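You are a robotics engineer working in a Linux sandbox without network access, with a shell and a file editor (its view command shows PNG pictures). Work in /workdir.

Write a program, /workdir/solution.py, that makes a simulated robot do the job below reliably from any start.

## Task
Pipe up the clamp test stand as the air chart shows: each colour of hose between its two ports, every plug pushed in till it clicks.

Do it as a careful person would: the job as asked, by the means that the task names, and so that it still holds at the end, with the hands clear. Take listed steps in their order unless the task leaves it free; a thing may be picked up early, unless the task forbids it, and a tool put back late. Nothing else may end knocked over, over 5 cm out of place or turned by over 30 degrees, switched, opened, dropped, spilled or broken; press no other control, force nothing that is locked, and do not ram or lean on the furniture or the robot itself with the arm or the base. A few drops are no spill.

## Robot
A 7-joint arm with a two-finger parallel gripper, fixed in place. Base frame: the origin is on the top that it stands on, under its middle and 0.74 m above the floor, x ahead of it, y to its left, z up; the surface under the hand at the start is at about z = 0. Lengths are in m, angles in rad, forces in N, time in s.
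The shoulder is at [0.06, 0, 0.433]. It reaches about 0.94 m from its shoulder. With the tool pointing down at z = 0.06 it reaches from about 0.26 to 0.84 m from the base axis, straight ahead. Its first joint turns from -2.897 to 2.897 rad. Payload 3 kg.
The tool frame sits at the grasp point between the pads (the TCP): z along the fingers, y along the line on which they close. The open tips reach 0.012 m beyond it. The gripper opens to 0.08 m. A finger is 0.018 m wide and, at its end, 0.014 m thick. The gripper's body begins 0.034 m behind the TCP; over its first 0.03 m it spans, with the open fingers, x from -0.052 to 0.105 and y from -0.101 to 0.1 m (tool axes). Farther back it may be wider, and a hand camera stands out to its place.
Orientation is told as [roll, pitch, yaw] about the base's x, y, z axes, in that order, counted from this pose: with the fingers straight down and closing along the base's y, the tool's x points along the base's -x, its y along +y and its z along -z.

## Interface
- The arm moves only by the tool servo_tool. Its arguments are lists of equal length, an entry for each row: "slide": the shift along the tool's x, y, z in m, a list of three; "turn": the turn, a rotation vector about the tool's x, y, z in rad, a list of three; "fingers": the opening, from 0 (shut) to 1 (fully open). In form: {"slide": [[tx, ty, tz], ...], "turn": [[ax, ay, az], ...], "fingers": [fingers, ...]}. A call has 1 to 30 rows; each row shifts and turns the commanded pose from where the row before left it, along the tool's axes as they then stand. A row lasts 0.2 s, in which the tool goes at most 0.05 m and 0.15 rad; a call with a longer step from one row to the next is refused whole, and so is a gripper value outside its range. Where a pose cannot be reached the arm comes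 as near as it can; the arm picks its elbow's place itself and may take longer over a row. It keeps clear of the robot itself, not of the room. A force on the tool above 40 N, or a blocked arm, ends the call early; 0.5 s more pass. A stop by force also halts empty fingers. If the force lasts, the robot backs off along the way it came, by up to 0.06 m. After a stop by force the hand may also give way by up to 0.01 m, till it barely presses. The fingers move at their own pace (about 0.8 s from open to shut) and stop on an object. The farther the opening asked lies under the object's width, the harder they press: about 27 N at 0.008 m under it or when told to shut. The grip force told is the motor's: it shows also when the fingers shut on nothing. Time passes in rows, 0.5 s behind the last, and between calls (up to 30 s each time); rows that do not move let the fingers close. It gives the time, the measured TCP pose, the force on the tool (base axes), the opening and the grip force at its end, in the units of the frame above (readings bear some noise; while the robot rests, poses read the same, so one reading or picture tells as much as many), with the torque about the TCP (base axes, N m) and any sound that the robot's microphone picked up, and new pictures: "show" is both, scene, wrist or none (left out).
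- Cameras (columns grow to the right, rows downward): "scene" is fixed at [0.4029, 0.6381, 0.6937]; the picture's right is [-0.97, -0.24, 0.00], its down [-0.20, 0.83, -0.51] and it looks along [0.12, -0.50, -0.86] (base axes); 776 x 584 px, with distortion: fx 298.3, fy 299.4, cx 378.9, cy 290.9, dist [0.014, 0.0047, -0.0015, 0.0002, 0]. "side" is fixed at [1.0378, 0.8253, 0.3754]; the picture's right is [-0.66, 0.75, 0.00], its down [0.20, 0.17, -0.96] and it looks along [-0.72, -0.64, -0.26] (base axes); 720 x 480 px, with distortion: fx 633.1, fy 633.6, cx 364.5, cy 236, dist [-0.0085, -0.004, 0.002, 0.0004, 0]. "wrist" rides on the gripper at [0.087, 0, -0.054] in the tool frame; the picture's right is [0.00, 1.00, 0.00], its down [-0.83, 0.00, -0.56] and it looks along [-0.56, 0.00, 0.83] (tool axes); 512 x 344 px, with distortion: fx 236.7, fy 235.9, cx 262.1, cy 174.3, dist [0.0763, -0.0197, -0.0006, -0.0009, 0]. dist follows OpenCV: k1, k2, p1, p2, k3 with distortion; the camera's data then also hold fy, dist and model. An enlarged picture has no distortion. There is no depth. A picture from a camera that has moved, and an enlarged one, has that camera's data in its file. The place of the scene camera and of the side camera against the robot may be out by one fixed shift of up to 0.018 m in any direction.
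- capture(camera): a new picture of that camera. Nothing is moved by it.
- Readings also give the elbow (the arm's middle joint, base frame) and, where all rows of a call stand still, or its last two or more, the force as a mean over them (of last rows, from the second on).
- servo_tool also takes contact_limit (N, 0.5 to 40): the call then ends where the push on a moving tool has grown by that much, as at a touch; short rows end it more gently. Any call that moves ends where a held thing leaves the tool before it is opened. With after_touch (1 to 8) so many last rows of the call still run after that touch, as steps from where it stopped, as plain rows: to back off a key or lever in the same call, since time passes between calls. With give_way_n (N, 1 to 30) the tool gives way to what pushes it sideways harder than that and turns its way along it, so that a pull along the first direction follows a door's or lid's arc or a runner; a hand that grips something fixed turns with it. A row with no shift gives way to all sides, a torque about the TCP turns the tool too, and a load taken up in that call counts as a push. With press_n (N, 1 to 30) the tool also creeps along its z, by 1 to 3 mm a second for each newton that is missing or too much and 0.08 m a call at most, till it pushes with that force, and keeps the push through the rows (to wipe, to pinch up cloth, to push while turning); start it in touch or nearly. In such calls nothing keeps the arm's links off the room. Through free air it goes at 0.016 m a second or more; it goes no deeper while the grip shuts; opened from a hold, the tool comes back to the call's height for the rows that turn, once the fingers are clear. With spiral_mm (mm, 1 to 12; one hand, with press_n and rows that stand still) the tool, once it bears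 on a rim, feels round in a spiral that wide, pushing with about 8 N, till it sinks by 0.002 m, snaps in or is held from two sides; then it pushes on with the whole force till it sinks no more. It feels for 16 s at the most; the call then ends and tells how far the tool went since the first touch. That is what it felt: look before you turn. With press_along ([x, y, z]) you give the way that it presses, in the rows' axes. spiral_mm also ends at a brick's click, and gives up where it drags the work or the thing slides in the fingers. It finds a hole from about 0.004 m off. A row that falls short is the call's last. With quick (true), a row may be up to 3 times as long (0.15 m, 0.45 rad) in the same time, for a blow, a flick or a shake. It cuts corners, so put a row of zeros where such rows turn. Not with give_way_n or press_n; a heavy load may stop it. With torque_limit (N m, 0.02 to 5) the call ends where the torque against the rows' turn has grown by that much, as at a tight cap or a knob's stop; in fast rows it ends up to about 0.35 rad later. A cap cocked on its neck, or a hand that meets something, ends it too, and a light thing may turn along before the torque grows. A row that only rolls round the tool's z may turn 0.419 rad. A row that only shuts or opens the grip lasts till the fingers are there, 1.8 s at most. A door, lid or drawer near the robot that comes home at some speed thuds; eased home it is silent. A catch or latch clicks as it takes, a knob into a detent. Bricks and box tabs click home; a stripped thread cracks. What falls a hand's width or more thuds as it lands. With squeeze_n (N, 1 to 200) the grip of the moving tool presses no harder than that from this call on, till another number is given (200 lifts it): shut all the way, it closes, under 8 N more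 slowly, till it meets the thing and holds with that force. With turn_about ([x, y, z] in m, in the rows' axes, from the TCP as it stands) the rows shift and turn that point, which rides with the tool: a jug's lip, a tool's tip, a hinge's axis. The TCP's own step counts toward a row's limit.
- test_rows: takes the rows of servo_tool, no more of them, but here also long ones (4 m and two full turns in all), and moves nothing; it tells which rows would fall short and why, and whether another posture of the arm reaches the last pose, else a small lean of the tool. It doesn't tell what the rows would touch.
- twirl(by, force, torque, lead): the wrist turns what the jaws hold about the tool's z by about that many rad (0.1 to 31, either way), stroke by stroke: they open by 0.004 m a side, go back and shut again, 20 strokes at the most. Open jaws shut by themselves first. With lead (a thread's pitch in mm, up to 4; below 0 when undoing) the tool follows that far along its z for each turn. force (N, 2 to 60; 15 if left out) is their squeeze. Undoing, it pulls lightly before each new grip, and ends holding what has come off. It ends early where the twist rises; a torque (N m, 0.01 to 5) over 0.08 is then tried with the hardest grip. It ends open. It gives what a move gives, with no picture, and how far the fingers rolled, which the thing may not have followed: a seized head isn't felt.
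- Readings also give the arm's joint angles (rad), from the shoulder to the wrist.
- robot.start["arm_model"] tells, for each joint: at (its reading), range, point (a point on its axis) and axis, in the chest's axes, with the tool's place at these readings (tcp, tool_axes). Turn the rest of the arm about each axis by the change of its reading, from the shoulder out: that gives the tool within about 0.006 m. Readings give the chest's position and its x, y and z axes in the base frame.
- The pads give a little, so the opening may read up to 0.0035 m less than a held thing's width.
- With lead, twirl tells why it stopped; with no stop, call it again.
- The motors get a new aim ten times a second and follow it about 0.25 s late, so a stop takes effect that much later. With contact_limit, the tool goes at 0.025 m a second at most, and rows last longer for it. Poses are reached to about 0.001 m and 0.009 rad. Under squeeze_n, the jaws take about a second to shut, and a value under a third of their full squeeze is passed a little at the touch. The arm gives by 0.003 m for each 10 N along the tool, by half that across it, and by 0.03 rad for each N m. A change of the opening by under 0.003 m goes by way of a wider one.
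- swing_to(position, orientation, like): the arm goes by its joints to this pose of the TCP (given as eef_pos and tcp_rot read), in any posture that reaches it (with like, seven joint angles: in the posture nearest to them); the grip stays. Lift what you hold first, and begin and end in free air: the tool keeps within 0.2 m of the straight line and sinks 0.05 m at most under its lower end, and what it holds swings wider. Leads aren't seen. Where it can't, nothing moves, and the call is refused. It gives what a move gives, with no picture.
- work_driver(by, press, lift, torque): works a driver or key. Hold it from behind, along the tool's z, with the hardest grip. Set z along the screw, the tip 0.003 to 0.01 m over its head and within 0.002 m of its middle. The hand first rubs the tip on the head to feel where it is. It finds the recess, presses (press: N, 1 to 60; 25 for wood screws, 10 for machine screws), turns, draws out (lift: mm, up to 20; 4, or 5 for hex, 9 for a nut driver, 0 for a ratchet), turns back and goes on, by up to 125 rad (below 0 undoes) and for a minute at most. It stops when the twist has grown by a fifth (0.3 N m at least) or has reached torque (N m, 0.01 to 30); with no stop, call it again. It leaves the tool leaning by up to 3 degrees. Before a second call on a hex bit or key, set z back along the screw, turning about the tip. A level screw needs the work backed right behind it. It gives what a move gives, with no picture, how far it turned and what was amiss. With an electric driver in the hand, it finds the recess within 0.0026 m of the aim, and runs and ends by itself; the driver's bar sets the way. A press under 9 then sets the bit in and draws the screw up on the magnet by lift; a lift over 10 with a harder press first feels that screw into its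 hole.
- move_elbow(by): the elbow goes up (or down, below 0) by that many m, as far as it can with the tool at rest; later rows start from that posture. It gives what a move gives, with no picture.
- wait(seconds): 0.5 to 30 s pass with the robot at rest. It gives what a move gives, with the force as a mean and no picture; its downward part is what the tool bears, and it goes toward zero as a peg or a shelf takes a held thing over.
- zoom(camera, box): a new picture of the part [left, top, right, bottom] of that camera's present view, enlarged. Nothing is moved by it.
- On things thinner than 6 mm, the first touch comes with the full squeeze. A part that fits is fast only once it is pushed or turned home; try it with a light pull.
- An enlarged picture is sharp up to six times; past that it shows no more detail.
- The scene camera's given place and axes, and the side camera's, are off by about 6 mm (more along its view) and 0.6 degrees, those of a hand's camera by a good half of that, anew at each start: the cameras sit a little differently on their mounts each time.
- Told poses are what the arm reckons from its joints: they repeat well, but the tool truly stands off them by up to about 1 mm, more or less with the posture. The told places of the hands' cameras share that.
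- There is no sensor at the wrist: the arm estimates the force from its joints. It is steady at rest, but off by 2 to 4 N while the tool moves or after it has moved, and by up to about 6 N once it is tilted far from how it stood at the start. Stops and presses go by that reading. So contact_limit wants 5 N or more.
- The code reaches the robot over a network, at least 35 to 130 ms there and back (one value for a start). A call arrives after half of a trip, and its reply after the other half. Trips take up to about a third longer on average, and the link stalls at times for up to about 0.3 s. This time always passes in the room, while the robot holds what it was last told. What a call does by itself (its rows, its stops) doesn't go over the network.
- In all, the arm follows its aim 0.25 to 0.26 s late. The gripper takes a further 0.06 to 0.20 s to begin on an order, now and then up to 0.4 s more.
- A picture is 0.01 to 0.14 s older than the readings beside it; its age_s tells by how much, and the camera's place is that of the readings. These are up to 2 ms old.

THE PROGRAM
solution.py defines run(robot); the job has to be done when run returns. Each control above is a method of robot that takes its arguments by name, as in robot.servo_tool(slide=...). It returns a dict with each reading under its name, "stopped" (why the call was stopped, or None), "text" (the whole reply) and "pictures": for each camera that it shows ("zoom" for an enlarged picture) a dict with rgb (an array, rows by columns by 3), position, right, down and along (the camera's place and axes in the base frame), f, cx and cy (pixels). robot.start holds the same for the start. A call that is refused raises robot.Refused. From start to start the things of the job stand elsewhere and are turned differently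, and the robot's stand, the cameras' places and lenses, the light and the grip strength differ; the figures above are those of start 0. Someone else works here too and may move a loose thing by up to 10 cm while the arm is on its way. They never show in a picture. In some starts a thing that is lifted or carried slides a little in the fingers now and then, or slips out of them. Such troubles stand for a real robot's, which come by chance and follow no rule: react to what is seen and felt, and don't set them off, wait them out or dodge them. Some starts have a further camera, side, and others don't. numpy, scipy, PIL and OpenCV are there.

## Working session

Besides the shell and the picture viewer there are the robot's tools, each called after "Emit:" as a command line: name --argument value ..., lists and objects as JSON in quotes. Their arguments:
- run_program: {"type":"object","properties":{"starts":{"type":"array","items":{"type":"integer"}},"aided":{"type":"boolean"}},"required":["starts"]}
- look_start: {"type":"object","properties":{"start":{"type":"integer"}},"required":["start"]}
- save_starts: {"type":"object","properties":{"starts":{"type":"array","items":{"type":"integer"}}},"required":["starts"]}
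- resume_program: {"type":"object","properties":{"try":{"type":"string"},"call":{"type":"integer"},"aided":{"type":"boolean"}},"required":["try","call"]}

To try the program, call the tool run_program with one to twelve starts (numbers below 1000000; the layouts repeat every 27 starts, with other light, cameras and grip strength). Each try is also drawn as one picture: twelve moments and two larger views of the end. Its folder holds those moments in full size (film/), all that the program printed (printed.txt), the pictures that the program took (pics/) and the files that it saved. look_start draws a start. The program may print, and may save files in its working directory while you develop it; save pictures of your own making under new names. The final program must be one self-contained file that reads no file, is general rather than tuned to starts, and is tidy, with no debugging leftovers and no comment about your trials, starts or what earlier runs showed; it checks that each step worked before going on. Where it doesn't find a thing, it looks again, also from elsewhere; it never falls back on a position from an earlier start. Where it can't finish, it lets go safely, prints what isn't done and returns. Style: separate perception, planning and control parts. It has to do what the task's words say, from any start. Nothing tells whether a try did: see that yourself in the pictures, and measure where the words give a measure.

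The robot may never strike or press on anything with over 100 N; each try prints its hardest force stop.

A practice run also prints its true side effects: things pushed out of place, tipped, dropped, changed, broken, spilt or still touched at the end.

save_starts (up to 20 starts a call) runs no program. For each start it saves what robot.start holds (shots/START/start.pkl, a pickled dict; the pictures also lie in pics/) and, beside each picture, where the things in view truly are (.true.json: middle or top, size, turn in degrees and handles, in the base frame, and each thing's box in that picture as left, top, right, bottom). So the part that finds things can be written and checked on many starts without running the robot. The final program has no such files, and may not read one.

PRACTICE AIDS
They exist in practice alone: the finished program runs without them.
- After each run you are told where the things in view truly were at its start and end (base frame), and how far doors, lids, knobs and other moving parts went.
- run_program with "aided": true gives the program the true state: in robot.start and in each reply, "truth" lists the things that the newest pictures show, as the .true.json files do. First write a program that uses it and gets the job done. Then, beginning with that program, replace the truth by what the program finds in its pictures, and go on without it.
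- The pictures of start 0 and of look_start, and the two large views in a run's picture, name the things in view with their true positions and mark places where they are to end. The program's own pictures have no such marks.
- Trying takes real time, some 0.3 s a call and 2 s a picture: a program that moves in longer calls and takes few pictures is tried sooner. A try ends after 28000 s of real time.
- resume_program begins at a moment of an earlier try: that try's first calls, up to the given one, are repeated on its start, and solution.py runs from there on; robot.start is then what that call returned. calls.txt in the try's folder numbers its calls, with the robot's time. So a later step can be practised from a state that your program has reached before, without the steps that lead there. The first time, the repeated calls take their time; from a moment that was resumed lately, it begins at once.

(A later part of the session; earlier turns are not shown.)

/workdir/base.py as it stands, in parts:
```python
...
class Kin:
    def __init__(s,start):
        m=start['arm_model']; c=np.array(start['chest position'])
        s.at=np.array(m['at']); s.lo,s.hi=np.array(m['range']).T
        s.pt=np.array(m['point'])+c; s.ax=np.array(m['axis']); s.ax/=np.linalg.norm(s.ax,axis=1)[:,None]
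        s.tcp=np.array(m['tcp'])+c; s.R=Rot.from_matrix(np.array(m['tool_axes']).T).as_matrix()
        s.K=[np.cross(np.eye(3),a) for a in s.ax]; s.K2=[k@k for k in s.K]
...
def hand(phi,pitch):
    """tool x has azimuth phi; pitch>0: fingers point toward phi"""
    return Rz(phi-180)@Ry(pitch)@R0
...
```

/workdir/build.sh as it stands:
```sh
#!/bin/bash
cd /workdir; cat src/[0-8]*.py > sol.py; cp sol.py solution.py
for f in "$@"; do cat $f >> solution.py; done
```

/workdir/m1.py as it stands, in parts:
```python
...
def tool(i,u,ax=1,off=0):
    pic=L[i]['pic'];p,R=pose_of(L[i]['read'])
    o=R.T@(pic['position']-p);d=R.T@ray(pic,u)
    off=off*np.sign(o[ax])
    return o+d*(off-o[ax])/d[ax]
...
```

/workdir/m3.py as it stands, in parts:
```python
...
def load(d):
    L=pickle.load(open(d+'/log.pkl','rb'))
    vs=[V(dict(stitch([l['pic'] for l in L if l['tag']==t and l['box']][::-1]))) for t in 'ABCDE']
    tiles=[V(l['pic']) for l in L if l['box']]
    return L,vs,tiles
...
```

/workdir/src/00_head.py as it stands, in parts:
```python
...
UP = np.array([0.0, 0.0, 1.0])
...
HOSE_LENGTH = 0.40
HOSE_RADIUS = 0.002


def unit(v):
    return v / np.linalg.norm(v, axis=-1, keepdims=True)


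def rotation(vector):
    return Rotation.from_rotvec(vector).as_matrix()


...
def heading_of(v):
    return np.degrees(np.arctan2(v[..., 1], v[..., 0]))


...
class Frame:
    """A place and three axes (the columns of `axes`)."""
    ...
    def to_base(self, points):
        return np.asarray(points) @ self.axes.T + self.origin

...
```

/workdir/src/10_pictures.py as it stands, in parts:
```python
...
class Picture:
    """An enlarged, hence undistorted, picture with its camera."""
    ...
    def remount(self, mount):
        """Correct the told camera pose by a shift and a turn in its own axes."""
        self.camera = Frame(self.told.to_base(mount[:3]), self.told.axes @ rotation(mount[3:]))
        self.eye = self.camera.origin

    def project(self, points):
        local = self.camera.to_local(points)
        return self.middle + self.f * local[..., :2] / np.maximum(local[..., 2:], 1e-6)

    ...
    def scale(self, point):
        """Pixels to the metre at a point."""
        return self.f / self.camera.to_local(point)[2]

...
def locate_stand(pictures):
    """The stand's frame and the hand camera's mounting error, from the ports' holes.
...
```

View /workdir/v/a.png

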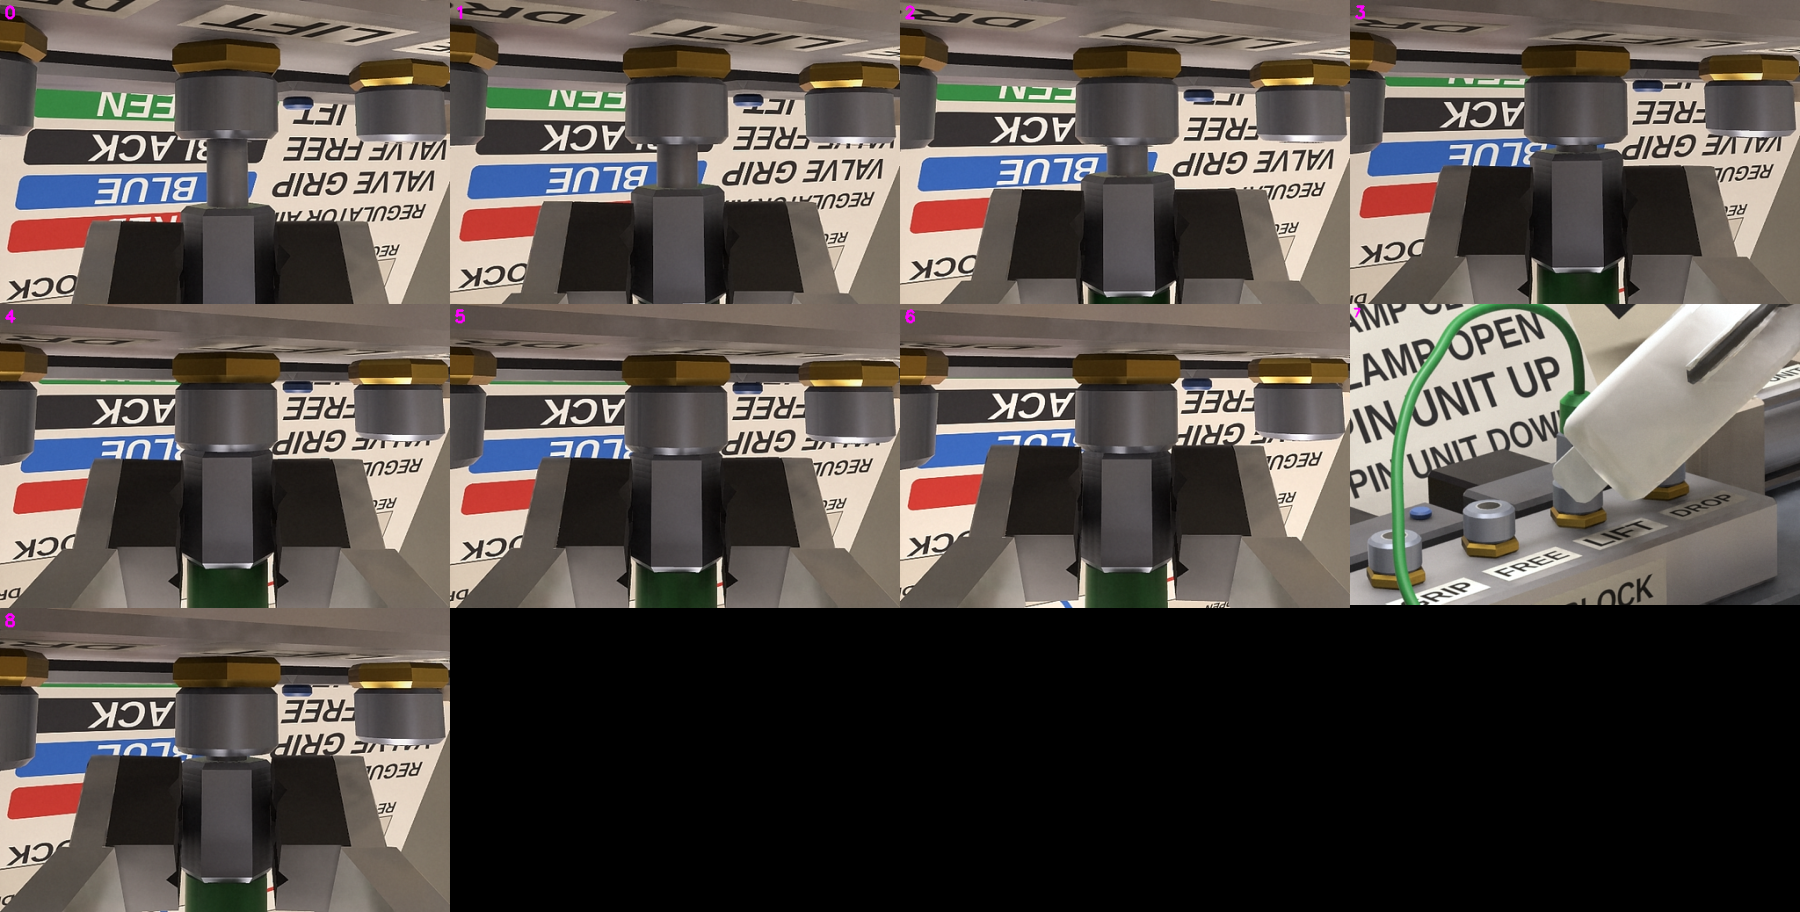

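```bash
cd /workdir && cat > src/20_reach.py <<'E'
# =============================================================================
# Planning
# =============================================================================

TOOL_DOWN = np.diag([-1.0, 1.0, -1.0])


@dataclass
class Pose:
    """A pose of the hand with level jaws.

    The camera is on the side of `heading`, which is not wrapped and so also
    tells how far the wrist is wound.  With `lean` above 0 the fingers point
    toward the heading.
    """
    tip: np.ndarray
    heading: float
    lean: float

    @property
    def frame(self):
        turn = Rotation.from_euler("yz", [self.lean, self.heading - 180], degrees=True)
        return Frame(self.tip, turn.as_matrix() @ TOOL_DOWN)

    def shifted(self, by):
        return replace(self, tip=self.tip + by)

    def at_height(self, z):
        return self.shifted(UP * (z - self.tip[2]))

    def toward(self, other, share):
        return Pose(self.tip + share * (other.tip - self.tip),
                    self.heading + share * (other.heading - self.heading),
                    self.lean + share * (other.lean - self.lean))


def pose_with_eye(eye, heading, lean):
    pose = Pose(np.asarray(eye, float), heading, lean)
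    return pose.shifted(-pose.frame.axes @ HAND_CAMERA)


def nearest_turn(angle, near):
    return near + (angle - near + 180) % 360 - 180


class Kinematics:
    """The arm's joint chain, worked out for many poses at once."""

    def __init__(self, start):
        model, chest = start["arm_model"], np.array(start["chest position"])
        self.rest = np.array(model["at"])
        self.low, self.high = np.array(model["range"]).T
        self.points = np.array(model["point"]) + chest
        self.axes = unit(np.array(model["axis"]))
        self.tool = Frame(np.array(model["tcp"]) + chest, np.array(model["tool_axes"]).T)

    def forward(self, angles):
        """Tool places, tool axes, joint places and joint axes for rows of joint angles."""
        turn, shift = np.tile(np.eye(3), (len(angles), 1, 1)), np.zeros((len(angles), 3))
        points, axes = [], []
        for point, axis, change in zip(self.points, self.axes, (angles - self.rest).T):
            points.append(turn @ point + shift)
            axes.append(turn @ axis)
            turn = turn @ rotation(np.outer(change, axis))
            shift = points[-1] - turn @ point
        return (turn @ self.tool.origin + shift, turn @ self.tool.axes,
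                np.stack(points, 1), np.stack(axes, 1))

    def solve(self, poses):
        """Joint angles far from their limits, and the least margin (below 0: out of reach)."""
        tips = np.array([pose.tip for pose in poses])
        turns = np.array([(pose.lean, pose.heading - 180) for pose in poses])
        swing = np.radians(heading_of(tips - self.points[0]) - heading_of(self.tool.origin - self.points[0]))
        angles = np.tile(self.rest, (len(poses), 1))
        angles[:, 0] += swing
        angles[:, 6] += swing - np.radians(turns[:, 1] - heading_of(-self.tool.axes[:, 0]))
        for count in range(70):
            if count <= 10:
                wanted = Rotation.from_euler("yz", turns * (count / 10, 1), degrees=True).as_matrix()
            angles = np.clip(angles, self.low, self.high)
            places, axes, pivots, hinges = self.forward(angles)
            error = np.hstack([tips - places, 0.15 * np.cross(axes, wanted, axis=1).sum(2)])
            effect = np.concatenate([np.cross(hinges, places[:, None] - pivots), 0.3 * hinges], 2)
            ease = np.exp((self.low - angles) / 0.3) - np.exp((angles - self.high) / 0.3)
            ease[:, 2] -= 0.15 * angles[:, 2]
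            ease *= 0.4 * (count < 62)
            rest = error - np.einsum("nji,nj->ni", effect, ease)
            push = np.linalg.solve(effect.swapaxes(1, 2) @ effect + 1e-4 * np.eye(6), rest[..., None])
            step = (effect @ push)[..., 0] + ease
            angles = angles + step / np.maximum(1, np.abs(step).max(1, keepdims=True) / 0.3)
        margin = np.minimum(angles - self.low, self.high - angles).min(1)
        return angles, np.where(np.linalg.norm(error, axis=1) < 3e-4, margin, -1.0)


E
python - <<'E'
s=open('src/00_head.py').read()
s=s.replace("HOSE_RADIUS = 0.002\n","HOSE_RADIUS = 0.002\n\n# The hand, in the tool's frame.\nHAND_CAMERA = np.array([0.087, 0.0, -0.054])\nFULL_OPENING = 0.08\n")
open('src/00_head.py','w').write(s)
E
./build.sh; cat > k2.py <<'E'
from sol import *
import pickle,time
np.set_printoptions(precision=2,suppress=True,linewidth=220)
K=Kinematics(pickle.load(open('shots/24/start.pkl','rb')))
H=np.array([45,60,75,90,105,120,150,180,225,270,315,360,390,405,420,435,450,465,480.])
print(H)
for n,p,l in [('air',[.69,.08,.07],-45),('air',[.64,.18,.07],-45),('free',[.43,.128,.07],-45),('drop',[.346,.178,.07],-45),('up',[.277,.017,.08],-45),('down',[.188,.017,.08],-45),('down',[.188,.117,.08],-45),
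   ('far',[.8,.25,.015],45),('far',[.7,.4,.015],45),('mid',[.5,.3,.015],45),('near',[.3,.25,.015],45),('near',[.15,.25,.015],45),('near',[.2,.17,.015],45),('near',[.05,.3,.015],45),('stage',[.35,.25,.2],0),('stage',[.25,.2,.2],0),('high',[.22,.25,.5],0),('high',[.65,.35,.5],0)]:
    t=time.time();q,m=K.solve([Pose(np.array(p),h,l) for h in H]);print(n,p,round(time.time()-t,2));print('   m',m);print('  q3',q[:,2]);
E
python k2.py; python -c "
import pickle
L=pickle.load(open('runs/005_start0/log.pkl','rb'));print(L[-1]['read']['text'])"
```

```text
[ 45.  60.  75.  90. 105. 120. 150. 180. 225. 270. 315. 360. 390. 405. 420. 435. 450. 465. 480.]
air [0.69, 0.08, 0.07] 0.03
   m [ 0.12  0.05 -1.   -1.   -1.   -1.   -1.   -1.   -1.   -1.    0.05 -1.   -1.   -1.   -1.   -1.   -1.   -1.   -1.  ]
  q3 [ 0.16  0.11  0.05  0.25  0.03  0.97  1.09  0.66 -1.5  -0.4  -0.11 -1.16  1.18  1.11  0.9   0.67  0.97  1.26  1.41]
air [0.64, 0.18, 0.07] 0.03
   m [ 0.17  0.14  0.07 -1.   -1.   -1.   -1.   -1.   -1.   -1.    0.05 -1.   -1.   -1.   -1.   -1.   -1.   -1.   -1.  ]
  q3 [ 0.2   0.14  0.09  0.05  0.09  0.12  1.22  0.58 -0.93 -0.47 -0.08 -1.07  1.28  1.09  1.05 -0.01  0.45  0.83  1.19]
free [0.43, 0.128, 0.07] 0.03
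   m [ 0.19  0.22  0.23  0.22  0.2   0.15 -1.   -1.   -1.    0.12  0.23 -1.   -1.   -1.   -1.   -1.   -1.   -1.   -1.  ]
  q3 [ 0.14  0.12  0.11  0.1   0.1   0.1   0.14 -0.12 -0.25 -0.11 -0.1  -0.49  0.39  0.52  0.59  0.62  0.13  0.15  0.16]
drop [0.346, 0.178, 0.07] 0.03
   m [ 0.11  0.17  0.21  0.23  0.23  0.22  0.15  0.04 -1.    0.14  0.23 -1.   -1.   -1.   -1.   -1.   -1.   -1.   -1.  ]
  q3 [ 0.14  0.12  0.11  0.1   0.1   0.09  0.1   0.12 -0.1  -0.11 -0.09 -0.42 -0.27  0.29  0.41  0.48  0.51  0.06  0.06]
up [0.277, 0.017, 0.08] 0.03
   m [-1.    0.04  0.25  0.27  0.27  0.27  0.25  0.23  0.25  0.27  0.2  -1.   -1.   -1.   -1.   -1.   -1.   -1.   -1.  ]
  q3 [-0.28 -2.82  0.03  0.04  0.05  0.05  0.04  0.   -0.06 -0.08 -0.08 -0.05  0.13  0.24  0.27  0.27  0.25 -3.16 -3.16]
down [0.188, 0.017, 0.08] 0.03
   m [-1.   -1.   -1.    0.04  0.07  0.07  0.27  0.28 -1.    0.07 -1.   -1.   -1.   -1.   -1.   -1.   -1.   -1.   -1.  ]
  q3 [-2.99 -2.92 -2.87 -2.82 -2.79 -2.76  0.05  0.01  0.42  2.79  2.92  0.07  0.02  0.06 -2.9  -2.89 -2.89 -3.14 -3.07]
down [0.188, 0.117, 0.08] 0.03
   m [-1.   -1.   -1.   -1.    0.02  0.07  0.04  0.27  0.26  0.27  0.26 -1.   -1.   -1.   -1.   -1.   -1.   -1.   -1.  ]
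  q3 [-0.09 -3.04 -2.97 -2.9  -2.84 -2.79 -2.7   0.02 -0.   -0.04 -0.02 -0.11 -0.02  0.03  0.06  0.09 -2.88 -2.87 -3.16]
far [0.8, 0.25, 0.015] 0.02
   m [-1. -1. -1. -1. -1. -1. -1. -1. -1. -1. -1. -1. -1. -1. -1. -1. -1. -1. -1.]
  q3 [-0.79 -0.96 -1.13 -1.31 -1.44 -1.54 -0.67 -1.33  1.11  0.96  1.01  0.34 -0.22 -0.43 -0.59 -0.74 -0.89 -1.04 -1.17]
far [0.7, 0.4, 0.015] 0.03
   m [-1. -1. -1. -1. -1. -1. -1. -1. -1. -1. -1. -1. -1. -1. -1. -1. -1. -1. -1.]
  q3 [-0.67 -0.84 -1.01 -1.18 -1.33 -1.39 -0.41 -1.12  1.37  0.01  1.14  0.59  0.03 -0.26 -0.46 -0.63 -0.78 -0.92 -1.06]
mid [0.5, 0.3, 0.015] 0.03
   m [-1. -1. -1. -1. -1. -1. -1. -1. -1. -1. -1. -1. -1. -1. -1. -1. -1. -1. -1.]
  q3 [-0.86 -0.98 -1.04 -1.04 -0.6  -0.36 -0.87 -0.85  0.83  0.05  0.01  1.01  0.14 -0.29 -0.5  -0.63 -0.65 -0.4  -0.06]
near [0.3, 0.25, 0.015] 0.02
   m [-1.   -1.   -1.   -1.   -1.   -1.   -1.   -1.   -1.    0.02  0.03 -1.   -1.   -1.   -1.   -1.   -1.   -1.   -1.  ]
  q3 [-0.73 -0.67 -0.64 -0.66 -0.68 -0.7  -0.63 -0.46  0.18  0.21  0.13  0.13  0.93  0.43 -0.48  0.22  0.03  0.05  0.04]
near [0.15, 0.25, 0.015] 0.02
   m [-1.   -1.   -1.   -1.   -1.   -1.   -1.   -1.   -1.   -1.    0.03  0.03 -1.   -1.   -1.   -1.   -1.   -1.   -1.  ]
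  q3 [-0.7  -0.67 -0.65 -0.64 -0.63 -0.63 -0.59 -0.49 -0.25  0.21  0.2   0.14  0.12  0.11  0.09  0.08  0.07  0.07  0.07]
near [0.2, 0.17, 0.015] 0.02
   m [-1.   -1.   -1.   -1.   -1.   -1.   -1.   -1.   -1.   -1.    0.05  0.03  0.   -1.   -1.    0.    0.02  0.04  0.06]
  q3 [-0.62 -0.61 -0.6  -0.59 -0.58 -0.56 -0.48 -0.35 -0.1   0.2   0.17  0.13  0.11  0.1   0.09  0.09  0.07  0.06  0.04]
near [0.05, 0.3, 0.015] 0.02
   m [-1.   -1.   -1.   -1.   -1.   -1.   -1.   -1.   -1.   -1.   -1.    0.05 -1.   -1.   -1.   -1.   -1.   -1.   -1.  ]
  q3 [-0.81 -0.78 -0.73 -0.69 -0.66 -0.65 -0.65 -0.57 -0.32  0.09  0.23  0.15  0.13  0.12  0.12  0.11  0.08  0.05  0.05]
stage [0.35, 0.25, 0.2] 0.02
   m [ 0.16  0.14  0.1   0.03 -1.   -1.   -1.    0.18  0.17  0.17  0.17  0.17  0.17  0.17 -1.   -1.   -1.    0.05  0.19]
  q3 [-0.39 -0.42 -0.48 -0.55 -0.64 -0.7  -0.71  0.35 -0.36 -0.36 -0.36  0.36  0.36  0.36  0.08  0.1   0.02 -0.06 -0.2 ]
stage [0.25, 0.2, 0.2] 0.03
   m [-1.   -1.   -1.   -1.   -1.   -1.   -1.   -1.   -1.   -1.   -1.    0.05 -1.   -1.   -1.   -1.   -1.   -1.   -1.  ]
  q3 [-2.65 -2.65 -2.65 -2.65 -2.65 -2.65 -0.46  3.06  0.46 -2.64 -2.65  2.7  -0.11 -0.36 -0.58 -0.36 -2.71 -2.7  -2.7 ]
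high [0.22, 0.25, 0.5] 0.03
   m [ 0.32  0.32  0.32  0.28  0.06 -1.   -1.   -1.   -1.    0.32  0.32  0.28  0.28  0.28 -1.   -1.   -1.   -1.   -1.  ]
  q3 [-0.7  -0.72 -0.75 -0.81 -0.93 -1.06  2.18  2.42  3.16 -0.69 -0.69  2.1   2.1   2.1   2.22 -2.26  0.13  0.22  0.08]
high [0.65, 0.35, 0.5] 0.03
   m [ 0.59  0.59  0.59  0.59  0.59  0.58 -1.    0.03  0.36  0.6   0.59  0.58 -1.   -1.   -1.   -1.   -1.   -1.   -1.  ]
  q3 [ 0.7   0.7   0.7   0.71  0.71  0.72  0.18  0.95  0.57  0.69  0.7   0.73 -0.38 -1.64 -1.63 -0.29 -0.23 -0.19 -0.14]
time_s: 37.1
eef_pos: [0.3826, 0.1364, 0.0706]
tcp_rot: [0.0, -0.784, -1.047]
ft_force: [-0.1, 1.9, -11.2]
wrist_torque: [-0.05, -0.08, 0.12]
grip_width: 0.0147
finger_force: 26.8
joint angles: [2.023, 1.183, -0.792, 2.592, 0.841, 0.332, 1.536]
elbow: [-0.025, 0.3089, 0.4989]
joints allow a turn about the tool's z of: [0.698, -6.283]
chest position: [0.0001, 0.0002, 0.4329]
chest axes: [[1.0, 0.0, -0.0001], [0.0, 1.0, 0.0], [0.0001, 0.0, 1.0]]
stops so far: 1, the hardest at 47 N
```

```bash
cd /workdir && python - <<'E'
s=open('src/20_reach.py').read()
s=s.replace('''                wanted = Rotation.from_euler("yz", turns * (count / 10, 1), degrees=True).as_matrix()
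''','''                wanted = tool_axes(headings, leans * count / 10)
''')
s=s.replace('''        turn = Rotation.from_euler("yz", [self.lean, self.heading - 180], degrees=True)
        return Frame(self.tip, turn.as_matrix() @ TOOL_DOWN)
''','''        return Frame(self.tip, tool_axes(self.heading, self.lean))
''')
s=s.replace('''@dataclass
class Pose''','''def tool_axes(heading, lean):
    turn = Rotation.from_euler("yz", np.stack([lean, heading - 180], -1), degrees=True)
    return turn.as_matrix() @ TOOL_DOWN


@dataclass
class Pose''')
s=s.replace("turns = np.array([(pose.lean, pose.heading - 180) for pose in poses])","headings, leans = np.array([(pose.heading, pose.lean) for pose in poses], float).T")
s=s.replace("turns[:, 1] - heading_of","headings - 180 - heading_of")
open('src/20_reach.py','w').write(s)
E
./build.sh; sed -i "s/print(n,p,round(time.time()-t,2));print('   m',m);print('  q3',q\[:,2\]);/print('%-26s'%(n+str(p)),' '.join('%4.2f\/%+.1f'%(a,b) if a>0 else '    -    ' for a,b in zip(m,q[:,2])))/; s/^print(H)/print(' '*26,' '.join('%6d   '%h for h in H))/" k2.py; python k2.py
```

```text
                               45        60        75        90       105       120       150       180       225       270       315       360       390       405       420       435       450       465       480   
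air[0.69, 0.08, 0.07]          -         -     0.09/-1.0 0.23/-0.9 0.37/-0.9 0.41/-0.9 0.31/-0.6     -     0.33/+0.9 0.78/+0.1 0.52/+0.1     -         -     0.17/+0.4 0.11/+0.5 0.04/+0.6     -         -         -    
air[0.64, 0.18, 0.07]          -         -     0.03/-1.0 0.17/-1.0 0.30/-0.9 0.41/-0.9 0.44/-0.8     -     0.09/+0.6 0.87/+0.1 0.68/+0.1 0.43/+0.1 0.39/+0.2 0.33/+0.3 0.24/+0.5 0.16/+0.5 0.07/+0.6     -         -    
free[0.43, 0.128, 0.07]        -     0.06/-1.1 0.17/-1.0 0.29/-1.0 0.44/-0.9 0.48/-0.8 0.12/-0.6     -         -     0.57/+0.3 0.75/+0.1 0.73/+0.2 0.63/+0.3 0.58/+0.4 0.52/+0.4 0.46/+0.4 0.40/+0.4 0.36/+0.3 0.35/+0.1
drop[0.346, 0.178, 0.07]       -         -     0.09/-1.0 0.20/-1.0 0.31/-0.9 0.46/-0.8 0.46/-0.5     -         -     0.23/+0.7 0.54/+0.2 0.71/+0.2 0.69/+0.3 0.65/+0.3 0.61/+0.3 0.56/+0.4 0.51/+0.3 0.47/+0.3 0.45/+0.1
up[0.277, 0.017, 0.08]     0.10/-1.0 0.20/-0.9 0.29/-0.8 0.23/-0.7 0.18/-0.6 0.31/-0.3     -         -         -     0.22/-0.1 0.31/+0.2 0.38/+0.3 0.38/+0.3 0.36/+0.3 0.33/+0.3 0.29/+0.2 0.24/+0.1 0.20/-0.1 0.18/-0.5
down[0.188, 0.017, 0.08]   0.04/-0.9 0.10/-0.8 0.14/-0.7     -         -         -         -         -         -         -     0.18/-2.3 0.15/+0.3 0.18/+0.4 0.17/+0.4 0.15/+0.3 0.13/+0.3 0.10/+0.2 0.07/+0.1 0.04/-0.0
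down[0.188, 0.117, 0.08]       -         -         -     0.05/-0.9 0.11/-0.8 0.15/-0.7     -         -         -         -     0.05/-2.5 0.21/+0.2 0.25/+0.3 0.27/+0.3 0.27/+0.4 0.27/+0.3 0.25/+0.3 0.22/+0.2 0.18/+0.1
far[0.8, 0.25, 0.015]      0.39/-0.0 0.39/-0.0 0.34/+0.0 0.18/+0.1     -         -         -         -         -         -     0.28/-0.1 0.25/-0.5 0.27/+0.1 0.08/+0.8     -         -         -         -         -    
far[0.7, 0.4, 0.015]       0.44/-0.1 0.48/-0.0 0.47/+0.0 0.43/+0.0 0.33/+0.0     -         -         -         -         -     0.29/-0.1 0.26/-0.7 0.17/-0.2 0.20/+0.0 0.13/+0.7     -         -         -         -    
mid[0.5, 0.3, 0.015]           -         -     0.19/+0.8 0.85/+0.2 0.83/+0.1 0.81/+0.1 0.72/+0.0 0.62/-0.0 0.57/-0.0 0.69/-0.1 0.67/-0.6 0.05/-0.6     -         -         -         -         -         -         -    
near[0.3, 0.25, 0.015]         -         -         -     0.02/+0.6 0.31/+0.7 0.52/+0.8 0.68/+0.1 0.79/-0.0 0.88/-0.1 0.78/-0.2 0.53/-0.7 0.03/-0.5     -         -         -         -         -         -     0.15/+0.4
near[0.15, 0.25, 0.015]        -         -         -         -         -     0.10/+0.5 0.44/+0.4 0.52/+0.0 0.61/-0.1 0.60/-0.2 0.49/-0.3 0.11/-0.4     -         -         -         -         -         -         -    
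near[0.2, 0.17, 0.015]         -         -         -         -     0.15/+0.4 0.35/+0.1 0.41/-0.0 0.47/-0.1 0.50/-0.2 0.44/-0.3 0.29/-0.5 0.05/-0.2     -         -         -         -         -         -     0.37/+0.3
near[0.05, 0.3, 0.015]         -         -         -         -         -         -     0.26/+0.6 0.52/+0.3 0.66/+0.0 0.73/-0.0 0.67/-0.0 0.55/+0.0 0.07/-0.2     -         -         -         -         -         -    
stage[0.35, 0.25, 0.2]         -     0.15/-1.4 0.37/-1.4 0.35/-1.4 0.11/-0.5 0.26/-0.2 0.26/-0.1 0.26/-0.1 0.26/-0.1 0.26/-0.1 0.26/-0.1 0.26/-0.1 0.26/-0.0 0.26/+0.1 0.19/+0.2     -     0.34/+1.4     -         -    
stage[0.25, 0.2, 0.2]          -     0.06/+1.6 0.05/+1.5 0.04/+1.5     -         -         -         -         -         -         -         -         -         -         -         -     0.04/-1.4 0.05/-1.5 0.06/-1.5
high[0.22, 0.25, 0.5]          -     0.05/+0.7 0.20/+0.8 0.34/+0.7 0.47/+0.7 0.45/+0.6 0.42/+0.3 0.41/+0.0 0.41/-0.1 0.41/-0.1 0.41/-0.1 0.41/-0.1 0.41/-0.2 0.42/-0.2 0.42/-0.3 0.43/-0.5 0.45/-0.6 0.37/-0.7 0.23/-0.7
high[0.65, 0.35, 0.5]          -         -     0.10/-1.4 0.21/-0.9 0.35/-0.5 0.55/-0.3 1.04/-0.1 1.20/-0.1 1.20/-0.1 1.20/-0.1 1.20/-0.1 1.04/-0.0 0.55/+0.2 0.35/+0.4 0.21/+0.9 0.11/+1.3     -         -         -    
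```

```bash
cd /workdir && python - <<'E'
s=open('src/20_reach.py').read()
s=s[:s.index('    def solve(self')]
s+='''    def settle(self, angles, poses, rounds):
        """Bring rows of joint angles to the poses while easing them away from their limits.

        Also gives each row's least margin to a limit, below 0 if the pose is missed.
        """
        tips = np.array([pose.tip for pose in poses])
        wanted = tool_axes(*np.array([(pose.heading, pose.lean) for pose in poses], float).T)
        for left in range(rounds, 0, -1):
            places, axes, pivots, hinges = self.forward(angles)
            error = np.hstack([tips - places, 0.15 * np.cross(axes, wanted, axis=1).sum(2)])
            effect = np.concatenate([np.cross(hinges, places[:, None] - pivots), 0.3 * hinges], 2)
            ease = np.exp((self.low - angles) / 0.3) - np.exp((angles - self.high) / 0.3)
            ease[:, 2] -= 0.15 * angles[:, 2]
            ease *= 0.4 * (left > 5 or rounds < 5)
            rest = error - np.einsum("nji,nj->ni", effect, ease)
            push = np.linalg.solve(effect.swapaxes(1, 2) @ effect + 1e-4 * np.eye(6), rest[..., None])
            step = (effect @ push)[..., 0] + ease
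            step /= np.maximum(1, np.abs(step).max(1, keepdims=True) / 0.3)
            angles = np.clip(angles + step, self.low, self.high)
        margin = np.minimum(angles - self.low, self.high - angles).min(1)
        return angles, np.where(np.linalg.norm(error, axis=1) < 3e-4, margin, -1.0)

    def solve(self, poses):
        """The better posture for each pose, of turning the hand first or leaning it first."""
        upright = [replace(pose, heading=np.clip(pose.heading, *span), lean=0.0)
                   for span in ((0, 500), (180, 280)) for pose in poses]
        targets = poses + poses
        leaning = [replace(first, lean=pose.lean) for first, pose in zip(upright, targets)]
        tips = np.array([pose.tip for pose in targets])
        swing = heading_of(tips - self.points[0]) - heading_of(self.tool.origin - self.points[0])
        wind = np.array([pose.heading for pose in upright]) - 180 - heading_of(-self.tool.axes[:, 0])
        angles = np.tile(self.rest, (len(targets), 1))
        angles[:, [0, 6]] += np.radians([swing, swing - wind]).T
        for starts, ends in ((upright, leaning), (leaning, targets)):
            for share in np.linspace(0.125, 1, 8):
                angles, _ = self.settle(angles, [a.toward(b, share) for a, b in zip(starts, ends)], 2)
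        angles, margins = self.settle(angles, targets, 50)
        best = margins.reshape(2, -1).argmax(0) * len(poses) + np.arange(len(poses))
        return angles[best], margins[best]


'''
open('src/20_reach.py','w').write(s)
E
./build.sh; sed -i "s/H=np.array(.*/H=np.array([0,30,60,75,90,120,150,180,225,270,315,340,360,380,405,420,435,450,480.])/; s/q\[:,2\]/q[:,4]/" k2.py; python k2.py
```

```text
                                0        30        60        75        90       120       150       180       225       270       315       340       360       380       405       420       435       450       480   
air[0.69, 0.08, 0.07]          -         -         -     0.09/+0.4 0.23/+0.3 0.41/+0.3 0.30/+0.9     -     0.33/+0.4 0.78/+1.0 0.52/+0.5     -         -         -     0.17/-0.7 0.11/-1.0 0.04/-1.2     -         -    
air[0.64, 0.18, 0.07]          -         -         -     0.03/+0.6 0.17/+0.4 0.41/+0.3 0.44/+0.8     -     0.09/-0.3 0.87/+1.2 0.68/+0.6 0.53/+0.3 0.42/+0.1 0.38/-0.2 0.33/-0.6 0.24/-0.8 0.16/-1.0 0.07/-1.2     -    
free[0.43, 0.128, 0.07]        -         -     0.06/+0.9 0.17/+0.8 0.29/+0.8 0.48/+0.9 0.12/+0.7     -         -     0.57/+1.6 0.75/+0.7 0.79/+0.3 0.74/+0.0 0.68/-0.2 0.59/-0.6 0.53/-0.7 0.47/-0.9 0.41/-1.1 0.35/-1.5
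drop[0.346, 0.178, 0.07]       -         -         -     0.09/+0.9 0.20/+0.9 0.46/+0.9 0.46/+1.6     -         -     0.23/-0.2 0.55/+0.9 0.64/+0.5 0.71/+0.2 0.72/-0.1 0.67/-0.4 0.62/-0.6 0.57/-0.8 0.52/-0.9 0.46/-1.3
up[0.277, 0.017, 0.08]         -     0.01/+1.2 0.20/+1.1 0.29/+1.1 0.23/+1.2 0.33/+2.0     -         -         -     0.22/+1.4 0.31/+0.5 0.36/+0.1 0.38/-0.3 0.39/-0.5 0.37/-0.8 0.33/-0.9 0.29/-1.1 0.25/-1.3 0.17/-1.7
down[0.188, 0.017, 0.08]       -         -     0.10/+1.3 0.14/+1.3 0.09/+2.4 0.28/+2.2     -         -         -         -     0.18/-1.3 0.23/-1.3 0.26/-1.3 0.26/-1.3 0.23/-1.5 0.20/-1.5 0.16/-1.6 0.11/-1.8 0.05/-1.7
down[0.188, 0.117, 0.08]       -         -         -     0.07/+1.3 0.16/+1.3 0.20/+1.4 0.11/+1.6     -         -         -     0.05/+0.4 0.24/-1.2 0.30/-1.2 0.35/-1.2 0.38/-1.3 0.37/-1.3 0.35/-1.4 0.28/-1.5 0.18/-1.2
far[0.8, 0.25, 0.015]          -     0.34/+1.9 0.39/+1.4 0.34/+1.2 0.18/+0.9     -         -         -         -         -     0.28/-1.0 0.40/-1.4 0.25/+0.1 0.26/-0.4 0.08/-1.0     -         -         -         -    
far[0.7, 0.4, 0.015]           -     0.34/+2.4 0.48/+1.8 0.47/+1.5 0.43/+1.3     -         -         -         -         -     0.29/-0.9 0.45/-1.2 0.27/-0.2 0.23/-0.1 0.20/-0.7 0.13/-1.1     -         -         -    
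mid[0.5, 0.3, 0.015]       0.01/+2.9     -     0.35/+2.5 0.72/+2.1 0.86/+1.8 0.81/+1.2 0.72/+0.7 0.62/+0.4 0.57/-0.1 0.69/-0.5 0.81/-1.2 0.84/-1.7 0.05/+0.3     -         -         -         -     0.15/-2.1     -    
near[0.3, 0.25, 0.015]         -         -     0.04/+2.8 0.33/+2.5 0.50/+2.2 0.59/+1.5 0.69/+1.1 0.80/+0.6 0.88/+0.1 0.78/-0.3 0.61/-1.0 0.45/+1.2 0.04/+0.4     -         -         -         -         -     0.15/-2.3
near[0.15, 0.25, 0.015]        -         -     0.11/+2.8 0.12/+2.7 0.26/+2.6 0.37/+2.1 0.45/+1.6 0.52/+1.1 0.61/+0.5 0.60/-0.1 0.52/-0.9 0.47/-1.4 0.43/-1.7     -         -         -         -         -         -    
near[0.2, 0.17, 0.015]         -     0.19/+2.5 0.22/+2.6 0.24/+2.4 0.28/+2.2 0.35/+1.8 0.42/+1.4 0.47/+0.9 0.50/+0.4 0.44/-0.2 0.33/-0.8 0.34/+1.3 0.05/+0.7     -         -         -         -         -         -    
near[0.05, 0.3, 0.015]         -         -     0.00/+2.8 0.03/+2.8     -     0.35/+2.5 0.46/+1.9 0.53/+1.4 0.66/+0.7 0.72/+0.0 0.67/-0.6 0.61/-1.1 0.55/-1.4 0.49/-1.7 0.40/-2.2 0.35/-2.5 0.13/-2.7     -         -    
stage[0.35, 0.25, 0.2]         -         -     0.15/+1.4 0.37/+1.3 0.35/+1.1 0.26/+0.0 0.26/+0.0 0.26/+0.0 0.26/+0.0 0.26/+0.0 0.26/+0.0 0.26/+0.0 0.26/+0.0 0.26/+0.0 0.26/-0.0 0.19/-0.0 0.01/-0.1 0.37/-1.2     -    
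stage[0.25, 0.2, 0.2]          -         -     0.06/+1.4 0.05/+1.4 0.04/+1.3     -         -         -         -         -         -         -         -         -         -         -         -     0.04/-1.2 0.06/-1.4
high[0.22, 0.25, 0.5]          -         -     0.05/+0.9 0.20/+0.8 0.34/+0.7 0.45/+0.5 0.42/+0.2 0.41/+0.0 0.41/-0.0 0.41/-0.0 0.41/-0.1 0.41/-0.1 0.41/-0.1 0.42/-0.2 0.42/-0.2 0.42/-0.3 0.43/-0.4 0.45/-0.5 0.23/-0.7
high[0.65, 0.35, 0.5]          -         -         -     0.10/+0.8 0.22/+0.5 0.55/+0.1 1.04/+0.0 1.20/+0.0 1.20/+0.0 1.20/+0.0 1.20/+0.0 1.20/-0.0 1.05/-0.0 0.72/-0.0 0.36/-0.2 0.22/-0.4 0.11/-0.8     -         -    
```

```bash
cd /workdir && cat > src/30_arm.py <<'E'
# =============================================================================
# Control
# =============================================================================

class Setback(Exception):
    """A step did not work; the job goes on from a new look at the bench."""


class Arm:
    """Moves the hand and takes pictures with its camera."""

    def __init__(self, robot):
        self.robot = robot
        self.reading = robot.start
        self.kinematics = Kinematics(robot.start)
        self.lens = Picture(robot.start["pictures"]["wrist"])
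        self.aim = self.measured()
        self.camera_axes = self.aim.axes.T @ self.lens.told.axes
        self.pose = Pose(self.aim.origin, nearest_turn(heading_of(self.aim.axes[:, 0]), 270), 0.0)
        self.opening = FULL_OPENING
        self.mount = np.zeros(6)
        self.holding = None         # the least width of what is held
        self.clicked = False

    def measured(self):
        turn = Rotation.from_euler("xyz", self.reading["tcp_rot"]).as_matrix()
        return Frame(np.array(self.reading["eef_pos"], float), turn @ TOOL_DOWN)

    @property
    def force(self):
        return np.array(self.reading["ft_force"])

    def _call(self, control, **arguments):
        try:
            self.reading = control(**arguments)
        except self.robot.Refused as refusal:
            raise Setback(f"a move was refused ({refusal})") from None
        heard = [line for line in self.reading["text"].splitlines() if "heard" in line]
        self.clicked |= any(sound in line for line in heard for sound in ("snap", "click"))

    def _arrive(self, pose):
        """Note where the last call left the hand; True if it ran to its end."""
        stopped = bool(self.reading["stopped"])
        self.aim = self.measured() if stopped else pose.frame
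        self.pose = replace(pose, tip=self.aim.origin)
        if self.holding and self.reading["grip_width"] < self.holding:
            self.holding = None
            raise Setback("the hose slipped out of the fingers")
        return not stopped

    def glide(self, pose, speed=0.1, rest=0, **options):
        """Go straight to a pose close by; False if something stopped the hand."""
        shift = pose.tip - self.aim.origin
        turn = Rotation.from_matrix(self.aim.axes.T @ pose.frame.axes).as_rotvec()
        count = int(min(max(np.linalg.norm(shift) / speed / 0.2, np.linalg.norm(turn) / 0.12) + 1, 30 - rest))
        slides = [shift / count @ self.aim.axes @ rotation(turn * k / count) for k in range(count)]
        still = [[0.0, 0.0, 0.0]] * rest
        self._call(self.robot.servo_tool, slide=[slide.tolist() for slide in slides] + still,
                   turn=[(turn / count).tolist()] * count + still,
                   fingers=[self.opening / FULL_OPENING] * (count + rest), **options)
        return self._arrive(pose)

    def stay(self, rows=1, **options):
        still = [[0.0, 0.0, 0.0]] * rows
        self._call(self.robot.servo_tool, slide=still, turn=still,
                   fingers=[self.opening / FULL_OPENING] * rows, **options)
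        return self._arrive(self.pose)

    def set_opening(self, width):
        self.opening, self.holding = width, None
        self.stay(2)

    def swing(self, pose, angles):
        orientation = Rotation.from_matrix(pose.frame.axes @ TOOL_DOWN).as_euler("xyz")
        self._call(self.robot.swing_to, position=pose.tip.tolist(), orientation=orientation.tolist(),
                   like=angles.tolist())
        if not self._arrive(pose):
            raise Setback("the arm was stopped on its way")

    def travel(self, pose, stray=0.02):
        """Go to a pose in its best posture, keeping near the straight line."""
        legs = self.kinematics.route(self.pose, np.array(self.reading["joint angles"]), pose, stray)
        if legs is None:
            raise Setback("a pose is out of reach")
        for leg, angles in legs:
            self.swing(leg, angles)

    def _zoom(self, box):
        reply = self.robot.zoom(camera="wrist", box=[int(edge) for edge in box])
        return Picture(reply["pictures"]["zoom"], self.mount)

    def wide_pictures(self, eye, heading, lean):
        """All that the camera sees past the fingers from there, in six enlarged tiles."""
        self.travel(pose_with_eye(eye, heading, lean), stray=0.06)
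        self.stay()
        return [self._zoom((x, y, x + 182, y + 123)) for x in (0, 165, 330) for y in (0, 118)]

    def close_picture(self, points, border):
        """An enlarged picture of these points with a border (m) round them."""
        self.lens.told = Frame(self.aim.to_base(HAND_CAMERA), self.aim.axes @ self.camera_axes)
        self.lens.remount(self.mount)
        pixels = self.lens.project(points)
        size = np.array(self.lens.rgb.shape[1::-1])
        span = np.ptp(pixels, axis=0) + 2 * border * self.lens.scale(np.mean(points, 0))
        span = size * np.clip((span / size).max(), 1 / 6, 0.9)
        corner = np.clip((pixels.min(0) + pixels.max(0) - span) / 2, 0, size - span)
        return self._zoom((*corner, *(corner + span)))


E
cat >> src/20_reach.py <<'E'
E
python - <<'E'
s=open('src/20_reach.py').read().rstrip('\n')+'\n'
s+='''
    def route(self, start, angles, goal, stray):
        """Poses and postures to swing through; None if the goal is out of reach."""
        (last,), (margin,) = self.solve([goal])
        return self._split(start, angles, goal, last, stray, 3) if margin >= 0 else None

    def _split(self, start, first, goal, last, stray, depth):
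        shares = np.linspace(0, 1, 5)[:, None]
        between = first + shares * (last - first)
        places = self.forward(between)[0]
        off_line = np.cross(places - start.tip, unit(goal.tip - start.tip + 1e-6))
        if depth and np.linalg.norm(off_line, axis=1).max() > stray:
            halfway = start.toward(goal, 0.5)
            (middle,), (margin,) = self.settle(between[2:3], [halfway], 12)
            if margin > 0.02:
                return (self._split(start, first, halfway, middle, stray, depth - 1)
                        + self._split(halfway, middle, goal, last, stray, depth - 1))
        return [(goal, last)]


'''
open('src/20_reach.py','w').write(s)
E
mkdir -p tails; cat > tails/survey.py <<'E'
import pickle
def run(robot):
    a=Arm(robot);L=[]
    def keep(tag,P):
        for p in P:L.append(dict(tag=tag,pic=dict(rgb=p.rgb.astype(np.uint8),f=p.f,cx=p.middle[0],cy=p.middle[1],position=p.told.origin,right=p.told.axes[:,0],down=p.told.axes[:,1],along=p.told.axes[:,2])))
        return P
    c=np.array([.45,.12,0]);P=[]
    try:
        for t,e,h,l in [('L1',(-.12,0,.42),180,20),('L3',(0,.04,.42),270,32),('L2',(.1,-.02,.42),360,24)]:
            P+=keep(t,a.wide_pictures(c+e,h,l))
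        st,a.mount=locate_stand(P)
        for t,e,h,l in [('C',(0,.1,.36),270,78),('V1',(-.09,.03,.52),270,22),('V2',(.09,.03,.52),270,22),('V3',(0,.21,.52),270,40)]:
            keep(t,a.wide_pictures(st.to_base(e),h,l))
        print(st.origin.round(4),a.reading['time_s'])
    finally: pickle.dump(L,open('log.pkl','wb'))
E
./build.sh tails/survey.py
```

```text
(no output)
```

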